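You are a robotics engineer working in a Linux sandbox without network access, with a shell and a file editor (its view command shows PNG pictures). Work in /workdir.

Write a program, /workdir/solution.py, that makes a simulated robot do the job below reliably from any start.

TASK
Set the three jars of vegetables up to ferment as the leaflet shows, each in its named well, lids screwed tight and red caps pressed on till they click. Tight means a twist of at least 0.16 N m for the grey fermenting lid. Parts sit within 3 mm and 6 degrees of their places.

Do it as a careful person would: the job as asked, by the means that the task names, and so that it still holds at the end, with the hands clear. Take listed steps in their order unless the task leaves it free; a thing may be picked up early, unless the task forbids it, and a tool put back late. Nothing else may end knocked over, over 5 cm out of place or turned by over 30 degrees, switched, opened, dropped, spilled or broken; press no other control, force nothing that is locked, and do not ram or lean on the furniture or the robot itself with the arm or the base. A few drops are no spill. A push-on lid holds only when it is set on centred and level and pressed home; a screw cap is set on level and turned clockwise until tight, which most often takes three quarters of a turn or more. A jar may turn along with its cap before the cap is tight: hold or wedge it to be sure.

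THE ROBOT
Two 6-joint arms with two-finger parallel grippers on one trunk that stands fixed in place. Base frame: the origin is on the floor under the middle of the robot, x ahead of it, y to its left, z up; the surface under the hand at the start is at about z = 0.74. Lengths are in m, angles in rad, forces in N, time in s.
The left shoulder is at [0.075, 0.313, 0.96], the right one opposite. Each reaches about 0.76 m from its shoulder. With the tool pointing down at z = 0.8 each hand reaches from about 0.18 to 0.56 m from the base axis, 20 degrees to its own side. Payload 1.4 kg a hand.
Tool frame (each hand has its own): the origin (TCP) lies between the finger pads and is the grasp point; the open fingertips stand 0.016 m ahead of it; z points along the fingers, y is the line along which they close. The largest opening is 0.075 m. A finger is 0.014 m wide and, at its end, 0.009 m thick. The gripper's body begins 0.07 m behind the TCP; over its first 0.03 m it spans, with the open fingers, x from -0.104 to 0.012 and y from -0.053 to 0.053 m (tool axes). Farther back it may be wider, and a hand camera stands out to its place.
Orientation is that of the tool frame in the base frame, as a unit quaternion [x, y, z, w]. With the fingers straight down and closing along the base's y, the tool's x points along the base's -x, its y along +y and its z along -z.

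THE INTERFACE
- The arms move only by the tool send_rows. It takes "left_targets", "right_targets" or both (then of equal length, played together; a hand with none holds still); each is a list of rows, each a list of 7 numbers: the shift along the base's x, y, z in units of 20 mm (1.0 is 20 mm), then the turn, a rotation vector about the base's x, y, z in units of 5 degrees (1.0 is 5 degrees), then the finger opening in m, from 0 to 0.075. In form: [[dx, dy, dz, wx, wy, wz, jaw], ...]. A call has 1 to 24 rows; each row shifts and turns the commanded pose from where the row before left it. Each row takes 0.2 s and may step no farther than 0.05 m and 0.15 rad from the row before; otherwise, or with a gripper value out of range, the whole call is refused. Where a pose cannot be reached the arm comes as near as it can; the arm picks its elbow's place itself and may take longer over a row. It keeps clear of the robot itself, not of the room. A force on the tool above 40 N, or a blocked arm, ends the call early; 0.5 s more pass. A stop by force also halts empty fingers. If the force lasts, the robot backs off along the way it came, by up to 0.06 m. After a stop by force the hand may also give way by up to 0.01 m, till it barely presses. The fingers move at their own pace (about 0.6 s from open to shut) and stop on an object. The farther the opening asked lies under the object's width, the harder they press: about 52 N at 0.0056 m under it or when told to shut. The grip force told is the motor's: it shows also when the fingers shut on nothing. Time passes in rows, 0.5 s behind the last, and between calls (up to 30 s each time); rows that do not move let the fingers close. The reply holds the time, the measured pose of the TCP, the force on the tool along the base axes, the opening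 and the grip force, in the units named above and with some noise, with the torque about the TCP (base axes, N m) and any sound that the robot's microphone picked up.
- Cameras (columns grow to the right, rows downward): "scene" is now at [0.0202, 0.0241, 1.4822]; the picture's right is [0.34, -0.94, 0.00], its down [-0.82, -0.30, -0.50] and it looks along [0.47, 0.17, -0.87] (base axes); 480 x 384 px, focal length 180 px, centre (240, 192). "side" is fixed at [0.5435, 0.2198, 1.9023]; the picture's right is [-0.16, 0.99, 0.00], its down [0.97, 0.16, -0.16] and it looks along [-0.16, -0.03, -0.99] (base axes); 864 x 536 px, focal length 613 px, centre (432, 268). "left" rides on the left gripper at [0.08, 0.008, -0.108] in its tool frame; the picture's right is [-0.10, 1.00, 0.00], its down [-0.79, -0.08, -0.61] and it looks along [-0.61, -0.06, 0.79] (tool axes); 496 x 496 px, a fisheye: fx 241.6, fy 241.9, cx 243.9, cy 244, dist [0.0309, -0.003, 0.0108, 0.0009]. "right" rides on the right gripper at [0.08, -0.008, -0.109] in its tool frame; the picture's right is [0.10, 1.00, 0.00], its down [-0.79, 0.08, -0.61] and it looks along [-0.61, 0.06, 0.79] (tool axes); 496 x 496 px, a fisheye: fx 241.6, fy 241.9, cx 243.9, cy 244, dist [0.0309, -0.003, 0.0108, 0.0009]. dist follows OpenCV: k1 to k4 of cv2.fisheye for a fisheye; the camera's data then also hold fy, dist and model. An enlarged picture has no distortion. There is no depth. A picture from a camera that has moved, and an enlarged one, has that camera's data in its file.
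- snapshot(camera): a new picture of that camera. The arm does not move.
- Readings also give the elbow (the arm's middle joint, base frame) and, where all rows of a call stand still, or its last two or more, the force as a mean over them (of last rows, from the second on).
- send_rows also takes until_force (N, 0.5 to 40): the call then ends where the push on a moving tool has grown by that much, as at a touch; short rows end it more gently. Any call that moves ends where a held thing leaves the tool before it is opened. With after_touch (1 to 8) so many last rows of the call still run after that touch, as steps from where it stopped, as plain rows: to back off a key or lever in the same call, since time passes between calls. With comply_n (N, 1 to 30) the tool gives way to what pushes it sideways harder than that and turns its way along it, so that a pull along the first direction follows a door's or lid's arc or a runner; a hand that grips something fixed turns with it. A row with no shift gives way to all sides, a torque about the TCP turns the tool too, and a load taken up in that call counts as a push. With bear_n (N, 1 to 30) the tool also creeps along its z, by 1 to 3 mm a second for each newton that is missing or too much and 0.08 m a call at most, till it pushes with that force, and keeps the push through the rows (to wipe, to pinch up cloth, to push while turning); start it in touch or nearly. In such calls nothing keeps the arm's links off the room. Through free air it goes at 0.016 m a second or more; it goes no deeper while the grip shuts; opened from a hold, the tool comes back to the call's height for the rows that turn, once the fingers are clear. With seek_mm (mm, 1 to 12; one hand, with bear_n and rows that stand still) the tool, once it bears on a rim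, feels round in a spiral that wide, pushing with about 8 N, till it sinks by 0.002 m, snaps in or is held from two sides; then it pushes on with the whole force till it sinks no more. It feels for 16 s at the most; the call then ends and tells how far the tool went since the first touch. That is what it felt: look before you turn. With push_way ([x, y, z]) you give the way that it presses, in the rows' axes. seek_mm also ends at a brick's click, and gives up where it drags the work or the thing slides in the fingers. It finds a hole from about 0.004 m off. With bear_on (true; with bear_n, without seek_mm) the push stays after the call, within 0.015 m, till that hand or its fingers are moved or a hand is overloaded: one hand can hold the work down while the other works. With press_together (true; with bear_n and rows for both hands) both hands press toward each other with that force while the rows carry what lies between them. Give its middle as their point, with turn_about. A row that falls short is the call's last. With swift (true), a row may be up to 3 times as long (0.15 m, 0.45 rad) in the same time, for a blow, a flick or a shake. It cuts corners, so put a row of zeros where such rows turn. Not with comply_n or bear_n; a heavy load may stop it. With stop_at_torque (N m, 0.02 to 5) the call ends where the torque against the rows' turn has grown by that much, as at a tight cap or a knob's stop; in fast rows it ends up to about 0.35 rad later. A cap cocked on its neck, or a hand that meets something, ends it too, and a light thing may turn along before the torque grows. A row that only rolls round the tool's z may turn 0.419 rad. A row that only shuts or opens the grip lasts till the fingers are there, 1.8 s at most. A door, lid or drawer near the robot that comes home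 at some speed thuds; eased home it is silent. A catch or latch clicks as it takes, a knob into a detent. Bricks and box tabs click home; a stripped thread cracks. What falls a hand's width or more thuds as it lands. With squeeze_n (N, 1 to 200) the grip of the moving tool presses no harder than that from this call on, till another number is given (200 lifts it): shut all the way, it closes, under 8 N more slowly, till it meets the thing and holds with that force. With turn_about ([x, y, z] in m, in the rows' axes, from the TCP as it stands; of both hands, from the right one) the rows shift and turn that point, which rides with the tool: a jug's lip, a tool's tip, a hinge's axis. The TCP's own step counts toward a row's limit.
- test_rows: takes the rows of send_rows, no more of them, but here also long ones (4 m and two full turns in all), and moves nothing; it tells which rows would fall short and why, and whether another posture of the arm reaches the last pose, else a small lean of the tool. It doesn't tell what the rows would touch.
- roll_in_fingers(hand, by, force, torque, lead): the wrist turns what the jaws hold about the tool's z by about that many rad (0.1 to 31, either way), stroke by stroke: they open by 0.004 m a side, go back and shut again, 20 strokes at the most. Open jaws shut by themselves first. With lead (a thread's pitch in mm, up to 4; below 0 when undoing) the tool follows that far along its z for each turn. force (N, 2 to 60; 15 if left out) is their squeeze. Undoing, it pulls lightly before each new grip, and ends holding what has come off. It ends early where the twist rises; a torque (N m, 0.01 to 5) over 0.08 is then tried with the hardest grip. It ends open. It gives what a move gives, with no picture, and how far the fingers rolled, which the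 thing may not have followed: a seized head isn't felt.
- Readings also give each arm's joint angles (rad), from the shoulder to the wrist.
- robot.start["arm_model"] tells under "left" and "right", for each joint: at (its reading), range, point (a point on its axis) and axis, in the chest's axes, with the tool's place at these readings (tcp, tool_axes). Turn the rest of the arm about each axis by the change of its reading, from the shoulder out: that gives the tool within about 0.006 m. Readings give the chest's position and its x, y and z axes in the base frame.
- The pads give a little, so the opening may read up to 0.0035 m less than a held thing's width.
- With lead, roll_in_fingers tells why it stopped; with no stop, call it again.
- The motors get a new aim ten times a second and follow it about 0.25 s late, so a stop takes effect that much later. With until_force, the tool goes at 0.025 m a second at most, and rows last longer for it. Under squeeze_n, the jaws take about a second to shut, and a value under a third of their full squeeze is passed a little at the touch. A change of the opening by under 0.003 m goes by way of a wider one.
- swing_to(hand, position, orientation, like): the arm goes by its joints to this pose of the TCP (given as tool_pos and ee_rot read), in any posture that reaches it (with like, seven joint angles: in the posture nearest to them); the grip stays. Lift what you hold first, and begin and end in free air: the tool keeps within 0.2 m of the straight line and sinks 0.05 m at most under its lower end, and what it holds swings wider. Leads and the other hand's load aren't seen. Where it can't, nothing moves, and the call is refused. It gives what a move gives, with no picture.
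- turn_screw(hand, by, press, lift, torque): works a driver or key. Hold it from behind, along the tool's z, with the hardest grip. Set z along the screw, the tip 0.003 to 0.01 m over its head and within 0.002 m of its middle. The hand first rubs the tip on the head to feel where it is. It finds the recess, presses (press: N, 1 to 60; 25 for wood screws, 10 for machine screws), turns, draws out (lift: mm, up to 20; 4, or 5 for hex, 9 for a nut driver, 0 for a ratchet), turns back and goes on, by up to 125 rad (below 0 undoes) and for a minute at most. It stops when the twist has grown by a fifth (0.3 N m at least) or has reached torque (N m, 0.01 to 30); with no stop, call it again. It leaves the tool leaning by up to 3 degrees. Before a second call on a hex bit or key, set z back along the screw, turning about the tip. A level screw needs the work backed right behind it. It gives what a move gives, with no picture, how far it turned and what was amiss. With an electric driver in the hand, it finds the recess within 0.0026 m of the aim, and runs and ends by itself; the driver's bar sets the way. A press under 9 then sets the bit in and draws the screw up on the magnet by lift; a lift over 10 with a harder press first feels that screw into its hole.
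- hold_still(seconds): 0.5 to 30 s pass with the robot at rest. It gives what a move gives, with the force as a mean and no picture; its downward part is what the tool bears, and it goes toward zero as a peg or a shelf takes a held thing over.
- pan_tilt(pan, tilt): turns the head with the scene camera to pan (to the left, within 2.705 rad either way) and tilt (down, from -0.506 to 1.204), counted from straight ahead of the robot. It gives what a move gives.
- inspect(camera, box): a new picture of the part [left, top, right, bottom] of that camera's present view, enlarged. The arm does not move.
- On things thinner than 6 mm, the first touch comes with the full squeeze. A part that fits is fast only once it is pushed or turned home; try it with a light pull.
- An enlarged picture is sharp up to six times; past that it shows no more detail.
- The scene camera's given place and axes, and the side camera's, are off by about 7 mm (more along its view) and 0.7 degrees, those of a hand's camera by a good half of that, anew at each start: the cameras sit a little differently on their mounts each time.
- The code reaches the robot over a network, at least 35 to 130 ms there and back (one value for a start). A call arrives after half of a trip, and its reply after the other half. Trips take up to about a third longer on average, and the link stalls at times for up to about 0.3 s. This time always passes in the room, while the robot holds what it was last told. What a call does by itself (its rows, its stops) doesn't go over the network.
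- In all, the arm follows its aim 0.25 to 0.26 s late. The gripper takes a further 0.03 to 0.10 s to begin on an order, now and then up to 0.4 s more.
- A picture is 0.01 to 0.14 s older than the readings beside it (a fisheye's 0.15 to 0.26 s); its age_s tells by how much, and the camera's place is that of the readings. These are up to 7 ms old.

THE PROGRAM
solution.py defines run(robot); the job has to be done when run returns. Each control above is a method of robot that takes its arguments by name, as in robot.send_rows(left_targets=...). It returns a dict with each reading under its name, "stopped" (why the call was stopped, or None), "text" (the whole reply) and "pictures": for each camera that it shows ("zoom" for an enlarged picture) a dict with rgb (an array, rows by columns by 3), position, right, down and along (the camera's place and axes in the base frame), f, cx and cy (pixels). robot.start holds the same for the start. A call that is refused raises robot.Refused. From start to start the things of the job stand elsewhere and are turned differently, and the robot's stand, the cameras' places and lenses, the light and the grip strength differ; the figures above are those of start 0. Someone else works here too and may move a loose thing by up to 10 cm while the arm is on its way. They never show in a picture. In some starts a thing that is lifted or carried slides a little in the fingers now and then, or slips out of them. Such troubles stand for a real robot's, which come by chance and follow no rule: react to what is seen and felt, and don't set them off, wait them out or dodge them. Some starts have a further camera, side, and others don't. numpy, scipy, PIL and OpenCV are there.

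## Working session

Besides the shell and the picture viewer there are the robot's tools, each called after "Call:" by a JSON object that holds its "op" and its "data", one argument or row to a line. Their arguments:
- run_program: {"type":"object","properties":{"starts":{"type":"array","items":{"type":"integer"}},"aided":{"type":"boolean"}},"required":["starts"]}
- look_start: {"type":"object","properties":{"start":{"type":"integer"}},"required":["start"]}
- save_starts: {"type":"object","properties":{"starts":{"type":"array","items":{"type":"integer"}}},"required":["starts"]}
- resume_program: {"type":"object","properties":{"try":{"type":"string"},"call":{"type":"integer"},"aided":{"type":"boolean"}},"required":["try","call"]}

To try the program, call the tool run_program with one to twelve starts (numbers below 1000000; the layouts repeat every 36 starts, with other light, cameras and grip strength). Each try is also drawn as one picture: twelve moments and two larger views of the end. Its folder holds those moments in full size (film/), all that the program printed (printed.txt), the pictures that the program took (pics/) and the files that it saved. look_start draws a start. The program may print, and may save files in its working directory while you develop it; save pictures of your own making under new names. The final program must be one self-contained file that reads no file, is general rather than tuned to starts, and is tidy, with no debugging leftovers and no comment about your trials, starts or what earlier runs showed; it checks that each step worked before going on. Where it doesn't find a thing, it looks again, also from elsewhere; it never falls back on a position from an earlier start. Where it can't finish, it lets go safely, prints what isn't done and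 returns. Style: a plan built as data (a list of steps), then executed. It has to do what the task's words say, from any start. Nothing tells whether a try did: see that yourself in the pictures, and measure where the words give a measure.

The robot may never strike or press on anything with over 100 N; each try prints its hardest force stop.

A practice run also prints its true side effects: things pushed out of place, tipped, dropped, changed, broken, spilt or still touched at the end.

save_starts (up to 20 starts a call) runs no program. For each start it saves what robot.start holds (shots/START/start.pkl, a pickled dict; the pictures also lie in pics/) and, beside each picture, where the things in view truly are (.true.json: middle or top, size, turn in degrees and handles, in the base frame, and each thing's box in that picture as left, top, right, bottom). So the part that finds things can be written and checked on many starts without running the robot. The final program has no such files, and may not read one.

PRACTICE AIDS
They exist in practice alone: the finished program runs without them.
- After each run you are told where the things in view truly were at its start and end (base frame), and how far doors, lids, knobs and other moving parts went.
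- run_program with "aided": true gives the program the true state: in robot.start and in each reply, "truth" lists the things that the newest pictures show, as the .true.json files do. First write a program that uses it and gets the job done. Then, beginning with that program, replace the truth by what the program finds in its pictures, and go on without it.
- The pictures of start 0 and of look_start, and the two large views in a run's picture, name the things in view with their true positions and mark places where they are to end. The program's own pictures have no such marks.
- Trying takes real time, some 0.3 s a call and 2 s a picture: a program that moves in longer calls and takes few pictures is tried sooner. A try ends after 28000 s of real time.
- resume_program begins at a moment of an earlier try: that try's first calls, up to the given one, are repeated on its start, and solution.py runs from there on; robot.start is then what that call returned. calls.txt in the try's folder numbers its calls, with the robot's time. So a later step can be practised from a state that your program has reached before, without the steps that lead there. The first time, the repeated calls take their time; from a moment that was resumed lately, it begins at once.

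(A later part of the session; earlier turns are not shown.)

```bash
cd /workdir/runs/040_start398; awk '/^STEP lid for the kraut/{f=1} /^STEP lid for the beet/{f=0} f' log.txt | cut -c1-170 | head -130
```

```text
STEP lid for the kraut  try 0 call 225 cpu 70 wall 454
PICK lid left at[450.7 102.1 754.0] cost 0.09 tilt 10 short 0.0 place False
  drv 227 r n31 at[96.8 -631.1 1015.8] miss[0.5 -1.0 -0.7] F[-0.3 -2.9 1.0] Tz -0.06 w 18.1  
  drv 229 l n26 at[448.4 99.6 805.3] miss[-0.7 -3.5 2.6] F[-0.9 0.5 1.3] Tz -0.01 w 75.1  
  look 230 sta:0.83 lid:0.87 lid:0.94 lid:0.93 flo:0.96 cap:0.99 cap:1.00 cap:1.00 wel:0.72 
  look 231 lid:0.85[-0.5 0.3 0.6] 
  drv 232 l n2 at[449.5 105.5 801.8] miss[0.6 2.5 -1.0] F[-2.5 0.8 0.7] Tz -0.01 w 75.1  
  drv 233 l n7 at[449.3 104.4 761.6] miss[0.5 1.5 -0.4] F[-3.2 1.5 1.1] Tz 0.02 w 75.1  
  look 234 lid:0.82[0.0 -0.1 0.1] 
  drv 235 l n1 at[449.3 102.1 760.6] miss[0.5 -0.8 0.7] F[-3.0 1.5 1.3] Tz 0.01 w 75.1  
  grip 236 (0.0,) -> 58.5 f 58.0 moved[0.2 -0.3 0.4]
  drv 237 l n5 at[449.1 102.5 786.5] miss[-0.4 0.8 0.4] F[-0.3 0.2 -2.1] Tz -0.03 w 58.5  
  drv 238 l n20 at[317.2 283.6 899.4] miss[1.7 1.1 -1.8] F[-0.8 -0.8 0.4] Tz 0.02 w 58.5  
  look 239 sta:0.85 lid:0.85 wei:0.61 wei:0.63 wei:0.66 lid:0.86 flo:0.92 flo:0.98 flo:0.80 cap:1.00 jar:0.66[-4.6 0.8 -6.2] jar:0.74 wel:0.86 jar:0.57 wel:0.67 
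  look 240 jar:none lid:0.90[0.1 -0.0 0.1] 
  drv 241 l n12 at[298.8 284.5 874.9] miss[0.1 -0.7 0.9] F[1.5 -0.3 0.2] Tz 0.03 w 58.5  
  look 242 jar:0.53[-1.9 0.7 1.0] lid:0.88[-0.2 -0.0 0.2] 
  drv 243 l n3 at[296.9 284.5 867.1] miss[-3.8 -0.5 3.5] F[-2.4 0.5 11.7] Tz -0.03 w 58.5 p0  foot 845.9 true [] jar []
  drv 244 l n5 at[299.3 284.7 875.3] miss[0.6 -0.4 0.9] F[1.4 -0.7 -1.0] Tz -0.01 w 58.5  
  look 245 jar:0.53[0.9 1.0 0.4] lid:0.83[2.6 -0.2 3.8] 
  drv 246 l n21 at[303.2 285.0 872.9] miss[0.8 -0.2 0.5] F[0.1 0.9 3.3] Tz 0.02 w 58.5  
  look 247 jar:none lid:0.81[-0.2 0.1 -0.5] 
  drv 248 l n4 at[299.8 284.4 866.1] miss[-5.0 -0.3 5.4] F[2.2 -0.3 13.6] Tz -0.00 w 58.5 p0  foot 847.5 true [] jar []
  drv 249 l n4 at[304.9 285.1 871.3] miss[0.1 0.4 -0.3] F[1.9 -0.6 -0.7] Tz 0.01 w 58.5  
  look 250 jar:none lid:MISS 
  drv 251 l n3 at[303.1 284.2 866.1] miss[-4.0 -0.8 5.6] F[2.6 0.1 13.6] Tz 0.07 w 58.5 p0  foot 847.5 true [] jar []
  drv 252 l n5 at[301.1 285.6 873.0] miss[-0.1 0.2 1.5] F[2.3 0.4 0.3] Tz 0.00 w 58.5  
  look 253 jar:none lid:MISS 
  drv 254 l n1 at[301.4 285.2 871.4] miss[0.1 -0.0 -0.2] F[-2.1 0.5 0.3] Tz 0.01 w 58.5  
  drv 255 l n3 at[300.9 284.9 865.0] miss[-2.3 -0.2 4.4] F[0.4 0.5 13.0] Tz 0.03 w 58.5 p0  foot 846.4 true [] jar []
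  drv 256 l n4 at[303.2 286.4 870.9] miss[-0.3 -0.8 -0.8] F[2.3 -0.3 -0.8] Tz -0.02 w 58.4  
  look 257 jar:none lid:MISS 
  drv 258 l n1 at[303.1 286.7 871.3] miss[-1.0 -0.7 -0.3] F[-0.9 -0.5 -1.7] Tz 0.02 w 58.4  
  drv 259 l n1 at[304.6 287.2 871.4] miss[0.4 -0.2 -0.1] F[-2.6 -0.9 -0.8] Tz -0.03 w 58.4  
  drv 260 l n3 at[300.7 284.9 865.7] miss[-5.4 -2.5 5.1] F[0.3 -0.9 12.6] Tz 0.02 w 58.4 p0  foot 847.1 true [] jar []
  drv 261 l n5 at[305.4 284.2 871.5] miss[1.5 0.9 0.0] F[2.4 -0.1 0.2] Tz -0.01 w 58.4  
  look 262 jar:none lid:MISS 
  drv 263 l n1 at[304.0 282.6 871.5] miss[0.1 -0.3 -0.2] F[1.5 0.5 -1.7] Tz 0.03 w 58.4  
  drv 264 l n3 at[301.2 283.9 864.9] miss[-4.6 1.2 4.1] F[0.5 0.3 11.0] Tz -0.07 w 58.4 p0  foot 846.2 true [] jar []
TROUBLE Trouble('the lid does not go onto the jar') at ['fit:2397', 'lower_in:2281']
PRINT lid for the kraut: the lid does not go onto the jar
STEP lid for the kraut (recover) try 1 call 264 cpu 78 wall 519
  grip 265 (0.0,) -> 58.4 f 58.0 moved[-0.1 0.1 -0.1]
  drv 266 l n8 at[300.2 284.1 909.4] miss[-1.2 -0.0 -0.4] F[0.5 -0.3 -1.6] Tz 0.02 w 58.4  
STEP lid for the kraut  try 1 call 266 cpu 78 wall 522
  drv 267 l n6 at[300.9 283.9 935.7] miss[0.6 -0.2 1.4] F[1.1 0.8 -0.6] Tz -0.03 w 58.4  
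  drv 268 l n5 at[301.1 286.1 892.4] miss[-1.2 1.0 -0.3] F[0.1 -1.2 0.0] Tz 0.04 w 58.4  
  look 269 sta:0.79 lid:0.88[4.4 -0.3 4.7] wei:0.76[0.1 -2.1 -2.7] wei:0.77 flo:0.94 flo:1.00 cap:0.96 jar:0.67 jar:0.70 wel:0.95 wel:0.87 jar:0.53 wel:0.70 
  look 270 jar:0.52[0.3 -0.1 0.9] lid:0.94[-0.9 0.1 -0.1] 
  drv 271 l n22 at[306.7 285.7 871.6] miss[-0.2 -0.2 2.6] F[-0.8 0.0 2.0] Tz 0.03 w 58.4  
  look 272 jar:none lid:0.92[-1.1 -0.0 -1.0] 
  drv 273 l n1 at[306.3 285.4 870.9] miss[-2.7 -0.2 2.2] F[-0.7 -0.3 2.8] Tz 0.04 w 58.4  
  drv 274 l n1 at[306.5 285.6 871.0] miss[-2.8 -0.0 2.3] F[-2.8 0.0 3.1] Tz -0.04 w 58.4  
  drv 275 l n1 at[306.8 285.7 871.1] miss[-2.8 0.1 2.5] F[-2.3 0.2 2.5] Tz 0.01 w 58.4  
  drv 276 l n4 at[301.6 286.7 870.0] miss[-9.7 1.2 12.8] F[0.7 -0.7 11.2] Tz -0.01 w 58.4 p0  foot 855.1 true [] jar []
  drv 277 l n7 at[305.0 284.9 870.5] miss[-3.8 -0.7 1.8] F[1.4 0.6 1.2] Tz 0.01 w 58.4  
  look 278 jar:none lid:0.91[1.7 -0.1 -0.7] 
  drv 279 l n7 at[308.4 285.4 870.6] miss[-1.4 -0.1 1.3] F[-2.3 0.1 0.7] Tz -0.03 w 58.4  
  drv 280 l n1 at[309.1 286.0 870.6] miss[-0.9 0.4 1.3] F[-4.5 -0.6 1.3] Tz -0.02 w 58.4  
  drv 281 l n1 at[309.1 285.2 870.1] miss[-0.9 -0.4 0.9] F[-2.4 0.2 2.2] Tz 0.01 w 58.4  
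  drv 282 l n1 at[309.0 285.7 870.2] miss[-1.0 0.1 1.0] F[-0.5 0.1 2.7] Tz 0.00 w 58.4  
  drv 283 l n4 at[312.3 284.1 862.5] miss[1.0 -1.4 4.6] F[-18.8 0.2 32.3] Tz -0.04 w 58.4 p0  foot 846.4 true [] jar []
  drv 284 l n4 at[314.1 284.5 866.9] miss[2.3 -0.9 -2.4] F[2.8 0.3 -0.1] Tz -0.02 w 58.4  
  look 285 jar:none lid:MISS 
  drv 286 l n1 at[313.2 284.9 866.8] miss[1.6 -0.5 -2.4] F[3.1 -0.6 -1.1] Tz -0.01 w 58.4  
  drv 287 l n1 at[313.6 284.9 866.8] miss[2.0 -0.6 -2.4] F[3.4 -0.1 -2.0] Tz 0.00 w 58.4  
  drv 288 l n1 at[312.8 285.4 868.0] miss[1.4 -0.1 -1.3] F[2.6 0.0 -0.9] Tz 0.03 w 58.4  
  drv 289 l n3 at[310.2 284.9 863.6] miss[-2.7 -0.4 5.3] F[-1.5 -0.5 3.7] Tz -0.04 w 58.4 p0  foot 847.4 true [] jar []
  drv 290 l n2 at[312.1 285.1 863.1] miss[-1.1 -0.4 4.9] F[-14.7 -1.3 18.4] Tz -0.01 w 58.4 p0  foot 847.0 true [] jar []
  drv 291 l n5 at[310.4 285.6 867.3] miss[2.8 -0.1 -1.9] F[2.1 -1.0 -0.4] Tz -0.02 w 58.4  
  look 292 jar:none lid:MISS 
  drv 293 l n1 at[307.9 285.7 869.4] miss[0.3 0.0 0.2] F[2.8 -0.1 -0.6] Tz 0.02 w 58.4  
  drv 294 l n3 at[306.2 285.2 863.9] miss[-2.9 -0.4 5.7] F[-1.2 -0.1 5.6] Tz 0.02 w 58.4 p0  foot 847.8 true [] jar []
  drv 295 l n2 at[307.8 285.6 863.0] miss[-1.7 0.0 4.9] F[-9.3 -0.3 13.9] Tz -0.03 w 58.4 p0  foot 847.0 true [] jar []
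  drv 296 l n4 at[310.2 287.3 869.2] miss[0.3 -0.2 -0.1] F[3.1 0.0 -1.5] Tz 0.03 w 58.4  
  look 297 jar:none lid:0.61[3.9 -0.5 3.5] 
TROUBLE Hindered('the left arm does not reach') at ['fit:2397', 'lower_in:2271', 'settle:1393', 'glide:1374', 'line_to:1369']
PRINT lid for the kraut: the left arm does not reach
STEP lid for the kraut (recover) try 2 call 297 cpu 82 wall 571
  grip 298 (0.0,) -> 58.4 f 58.3 moved[0.0 -0.4 0.3]
  drv 299 l n3 at[311.8 287.0 873.4] miss[1.7 -0.4 -1.3] F[0.4 -0.8 -1.1] Tz 0.01 w 58.4  
STEP lid for the kraut  try 2 call 299 cpu 82 wall 574
  drv 300 l n3 at[313.3 287.1 877.5] miss[1.6 0.1 -2.2] F[-0.9 -0.7 -2.6] Tz -0.01 w 58.4  
  drv 302 l n39 at[283.0 550.5 796.6] miss[-1.5 1.1 0.3] F[0.1 -0.5 1.0] Tz -0.01 w 58.4  
  look 303 lid:0.95 flo:0.99 
  look 304 lid:0.82[-0.8 -0.9 -0.7] 
  drv 305 l n5 at[285.6 550.8 778.9] miss[0.1 0.2 0.1] F[-1.0 -0.9 1.2] Tz -0.02 w 58.4  
  drv 306 l n2 at[285.8 550.5 775.0] miss[0.1 -0.4 1.1] F[-1.5 -2.2 5.8] Tz -0.05 w 58.4 p0  foot 770.1 true [] jar []
  grip 307 (0.075,) -> 75.0 f 0.0 moved[-0.3 0.1 -1.2]
  drv 308 l n8 at[286.4 551.6 816.9] miss[0.9 1.1 0.3] F[-0.7 0.3 -0.6] Tz 0.01 w 75.0  
  look 309 lid:0.79[-0.8 -0.8 0.0] 
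PICK lid left at[421.4 182.4 753.9] cost 0.46 tilt 10 short 0.0 place False
  drv 310 l n22 at[419.2 183.5 800.9] miss[-0.5 0.0 -1.7] F[-3.5 0.8 0.4] Tz 0.05 w 75.0  
  look 311 sta:0.98 wei:0.81 wei:0.62 lid:0.96 lid:0.90 flo:0.99 cap:0.97 cap:0.96 jar:0.76 wel:0.92 jar:0.69 
  look 312 lid:0.87[0.2 -0.1 -0.0] 
  drv 313 l n6 at[420.9 182.7 763.1] miss[0.9 -0.8 1.3] F[-0.3 0.4 0.7] Tz 0.04 w 75.0  
  look 314 lid:0.87[0.2 -0.4 -0.5] 
  drv 315 l n1 at[421.5 182.2 760.5] miss[1.4 -1.2 0.8] F[-1.9 0.6 1.2] Tz -0.04 w 75.0  
  drv 316 l n1 at[420.1 183.5 760.2] miss[0.1 0.2 0.4] F[0.6 0.8 0.6] Tz -0.01 w 75.0  
  grip 317 (0.0,) -> 58.3 f 57.8 moved[0.1 0.6 -0.4]
  drv 318 l n5 at[419.6 185.5 784.7] miss[-0.6 1.4 -0.1] F[1.0 -0.8 -2.2] Tz -0.02 w 58.3  
  drv 320 l n27 at[299.5 287.6 893.0] miss[-0.9 -0.3 -0.6] F[-0.4 -0.6 1.0] Tz 0.01 w 58.3  
  look 321 sta:0.68 lid:0.93 flo:0.99 lid:0.86 jar:0.56[1.1 2.9 0.2] wel:0.83 
  look 322 jar:0.45[0.6 0.6 -1.3] lid:0.95[0.1 -0.2 0.1] 
  drv 323 l n6 at[303.7 289.7 873.8] miss[-0.5 -1.1 1.2] F[-1.6 -1.1 8.4] Tz 0.01 w 58.3  
  look 324 jar:0.46[1.1 -0.2 -0.4] lid:0.90[-0.1 0.0 0.1] 
  drv 325 l n1 at[303.8 290.5 873.9] miss[-0.9 -0.2 1.3] F[-1.6 -0.2 5.6] Tz -0.02 w 58.3  
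  drv 326 l n1 at[304.0 290.4 873.2] miss[-1.0 -0.3 0.6] F[-3.1 0.4 7.8] Tz 0.00 w 58.3  
  drv 327 l n1 at[304.4 290.5 873.1] miss[-0.7 -0.3 0.4] F[-2.6 0.2 8.9] Tz -0.08 w 58.3  
  drv 328 l n3 at[310.5 295.3 866.4] miss[3.2 4.6 5.1] F[-4.2 -0.6 24.2] Tz -0.05 w 58.6 p0  foot 846.4 true [] jar []
  drv 329 l n7 at[306.2 292.0 872.1] miss[1.6 1.3 -0.4] F[1.8 0.1 0.3] Tz 0.02 w 58.6  
  look 330 jar:0.50[1.1 -1.6 0.3] lid:0.85[0.9 -1.8 3.4] 
  drv 331 l n21 at[307.2 288.8 871.0] miss[0.5 0.6 0.6] F[-1.1 -0.1 4.6] Tz -0.03 w 58.5  
  drv 332 l n1 at[307.3 288.7 870.9] miss[1.0 0.7 0.5] F[0.1 -0.3 5.9] Tz 0.02 w 58.5  
  drv 333 l n1 at[307.2 288.4 870.9] miss[0.9 0.4 0.5] F[-0.4 -1.3 5.9] Tz -0.01 w 58.5  
  look 334 jar:0.51[0.3 -0.0 0.5] lid:0.81[0.4 -0.3 0.1] 
  drv 335 l n7 at[306.3 288.9 870.8] miss[-0.5 1.8 0.4] F[-0.5 -0.2 7.7] Tz -0.02 w 58.5  
  drv 336 l n1 at[306.8 288.0 870.1] miss[0.0 1.1 -0.3] F[0.6 -0.4 7.5] Tz 0.00 w 58.5  
  drv 337 l n1 at[306.3 287.9 871.1] miss[-0.5 1.1 0.8] F[1.2 0.2 4.9] Tz 0.06 w 58.5  
  drv 338 l n1 at[306.2 287.9 870.4] miss[-0.6 1.2 0.1] F[-1.0 0.2 7.7] Tz 0.03 w 58.5  
  drv 339 l n3 at[306.8 294.8 867.9] miss[-1.9 8.3 8.5] F[-0.4 -4.4 22.4] Tz -0.09 w 58.5 p0  foot 850.3 true [] jar []
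  drv 340 l n6 at[307.3 287.6 871.0] miss[-0.4 2.3 0.5] F[0.9 1.0 1.1] Tz -0.01 w 58.5  
  look 341 jar:none lid:MISS 
  drv 342 l n1 at[308.0 285.6 871.0] miss[0.4 0.7 0.6] F[-0.3 1.4 0.9] Tz 0.02 w 58.5  
  drv 343 l n3 at[309.7 292.4 867.4] miss[0.1 7.8 8.0] F[0.9 -3.6 19.6] Tz -0.04 w 58.5 p0  foot 849.8 true [] jar []
  drv 344 l n7 at[307.9 289.5 869.7] miss[2.1 0.7 -0.7] F[1.6 0.0 0.1] Tz 0.02 w 58.5  
  look 345 jar:none lid:MISS 
  drv 346 l n1 at[307.1 289.0 870.0] miss[1.4 0.2 -0.3] F[1.5 -0.5 0.3] Tz 0.02 w 58.5  
  drv 347 l n1 at[307.1 288.4 869.7] miss[1.5 -0.6 -0.7] F[2.9 0.2 1.3] Tz 0.05 w 58.5  
  drv 348 l n1 at[306.6 289.2 870.0] miss[1.0 0.3 -0.4] F[1.6 1.1 -0.3] Tz 0.03 w 58.5  
```

View /workdir/runs/040_start398/film.png

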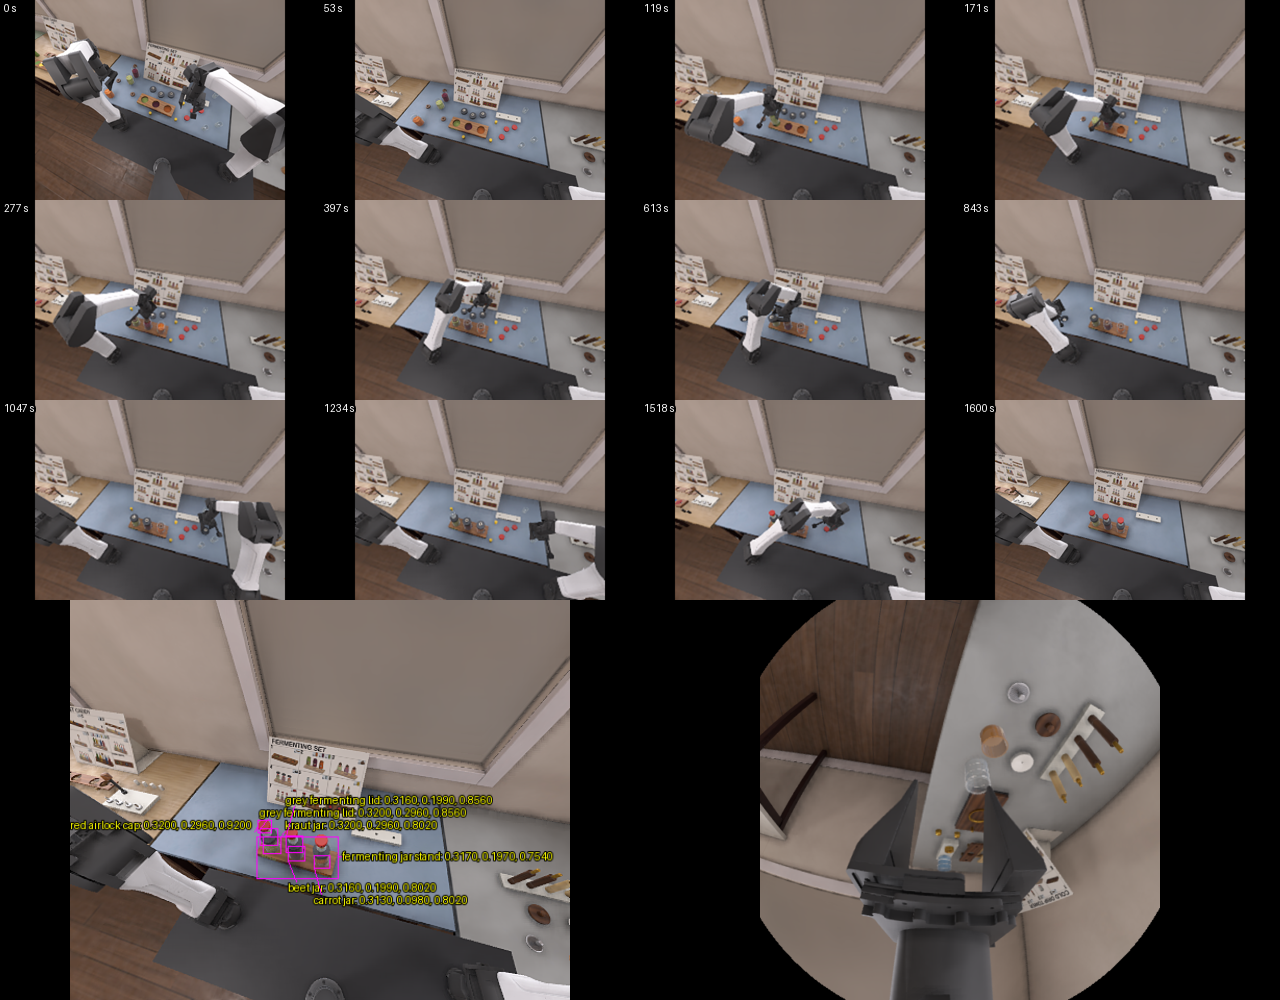

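```bash
cd /workdir/dev; cat z1.py | head -30; python z1.py m.png 3 0.9 040:398:239o,240o,242o,269o,321o,322o 2>&1 | tail -3; cd ../runs/040_start398; awk '/^STEP lid for the kraut  try 3/{f=1} /^STEP lid for the beet/{f=0} f' log.txt | grep -v '^  drv' | cut -c1-190 | head -80
```

```text
from rp import *
import sys
out=sys.argv[1];fs=[];lab=[];C={}
for a in sys.argv[4:]:
    r,s,ns=a.split(':');run=f'{r}_start{s}'
    if run not in C: C[run]=picfiles(run)
    for n in ns.split(','):
        ov=n.endswith('o');n=int(n.rstrip('o'));fs.append(rundir(run)+f'/ov/{n:04d}.jpg' if ov else C[run][min(C[run],key=lambda k:abs(k-n))]);lab.append(f'{s}:{n}')
montage(fs,out,int(sys.argv[2]),float(sys.argv[3]),lab)
STEP lid for the kraut  try 3 call 358 cpu 91 wall 674
  look 361 sta:0.90 lid:0.98[1.4 -2.7 0.8] wei:0.50 flo:0.97 lid:0.82 jar:0.60 wel:0.72 
  look 363 lid:0.95 flo:0.90 lid:0.85 
  look 364 jar:none lid:0.90[0.0 0.2 0.6] 
  look 366 jar:none lid:0.93[-0.0 0.2 0.4] 
  look 372 jar:none lid:0.91[0.6 -1.0 0.8] 
  look 377 jar:none lid:0.91[-0.1 0.3 0.0] 
  look 384 jar:none lid:0.92[-0.2 0.4 -0.3] 
  look 390 jar:none lid:0.93[-0.0 0.1 -0.4] 
  look 396 jar:none lid:0.92[0.1 -0.2 -0.5] 
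  look 402 jar:none lid:0.92[0.2 -0.3 -0.2] 
TROUBLE Trouble('the lid does not go onto the jar') at ['fit:2397', 'lower_in:2281']
PRINT lid for the kraut: the lid does not go onto the jar
STEP lid for the kraut (recover) try 4 call 406 cpu 96 wall 753
  grip 407 (0.0,) -> 58.1 f 57.2 moved[0.1 0.0 -0.0]
STEP lid for the kraut  try 4 call 408 cpu 96 wall 756
  look 413 lid:0.87 lid:0.91 
  look 414 lid:0.90[-0.3 -0.2 0.8] 
  grip 417 (0.075,) -> 75.2 f 0.0 moved[0.3 -0.7 -0.8]
  look 419 lid:0.82[-0.4 -0.3 0.5] 
PICK lid left at[446.7 268.7 753.8] cost 0.46 tilt 15 short 0.0 place False
  look 422 sta:0.97 wei:0.55[3.7 -6.9 2.7] wei:0.66 flo:0.97[-3.7 -2.8 -0.6] lid:0.92[-2.7 -1.1 -1.1] wei:0.65 flo:0.88 flo:0.99 jar:0.65 wel:0.75 jar:0.63 
  look 424 sta:0.90 wei:0.53[2.7 -1.6 1.5] flo:0.98 lid:0.99 flo:0.95 cap:0.90 
  look 425 lid:0.88[-0.6 0.2 0.2] 
  look 427 lid:0.78[0.1 0.6 0.3] 
  grip 428 (0.0,) -> 57.8 f 57.5 moved[1.2 0.3 -0.0]
  look 432 sta:0.68 lid:0.93 wei:0.78[1.5 0.6 7.6] flo:1.00 flo:0.99 jar:0.48 wel:0.79 wel:0.92 
  look 433 jar:none lid:0.92[-0.1 0.2 0.3] 
  look 435 jar:0.53[0.9 -0.5 0.7] lid:0.90[-0.0 0.0 0.1] 
  look 438 jar:0.47[1.3 1.9 1.9] lid:0.89[-0.2 0.2 0.2] 
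  look 444 jar:0.47[-0.8 0.5 0.1] lid:0.88[-0.2 0.1 0.4] 
  look 450 jar:0.47[-0.0 0.1 0.5] lid:0.89[-0.3 0.5 0.6] 
  look 454 jar:0.46[0.0 -1.6 0.8] lid:0.90[-0.2 0.1 0.1] 
  look 459 jar:0.49[-0.3 -0.6 1.1] lid:0.89[-0.1 0.0 0.2] 
TROUBLE Trouble('the lid does not go onto the jar') at ['fit:2397', 'lower_in:2281']
PRINT lid for the kraut: the lid does not go onto the jar
STEP lid for the kraut (recover) try 5 call 461 cpu 107 wall 848
  grip 462 (0.0,) -> 57.8 f 58.7 moved[3.5 0.8 0.0]
STEP lid for the kraut  try 5 call 463 cpu 107 wall 851
  look 466 sta:0.67 lid:0.91 wei:0.74 wei:0.76 flo:0.92 wei:0.74 flo:0.91 jar:0.73[-4.8 -0.7 4.7] wel:0.82 jar:0.59 wel:0.83 jar:0.46 wel:0.64 
  look 468 sta:0.88 lid:0.86 wei:0.91[-2.1 -0.2 -6.6] wei:0.71 flo:0.99 flo:0.94 jar:0.60[-3.5 0.6 1.9] wel:0.87 jar:0.62 wel:0.79 wel:0.50 
  look 469 jar:0.79[-3.4 2.5 3.2] lid:0.90[-0.1 0.2 0.3] 
  look 471 jar:0.92[-1.2 1.1 0.8] lid:0.91[0.0 0.0 0.2] 
  grip 480 (0.075,) -> 75.0 f 0.0 moved[0.2 0.2 -0.0]
  look 484 lid:0.85[-0.2 0.3 -0.4] 
  grip 487 (0.0,) -> 58.2 f 58.0 moved[-0.1 -0.2 -0.0]
  grip 494 (0.075,) -> 75.0 f 0.0 moved[1.2 0.1 1.5]
  look 497 lid:0.85[-0.2 -0.3 -0.1] 
  grip 499 (0.0,) -> 57.8 f 57.6 moved[0.0 0.2 -0.4]
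  grip 507 (0.0744,) -> 74.8 f 0.0 moved[0.4 -0.1 0.6]
  look 509 jar:0.86[-0.6 0.4 0.7] lid:0.87[-0.1 0.3 -0.2] 
```

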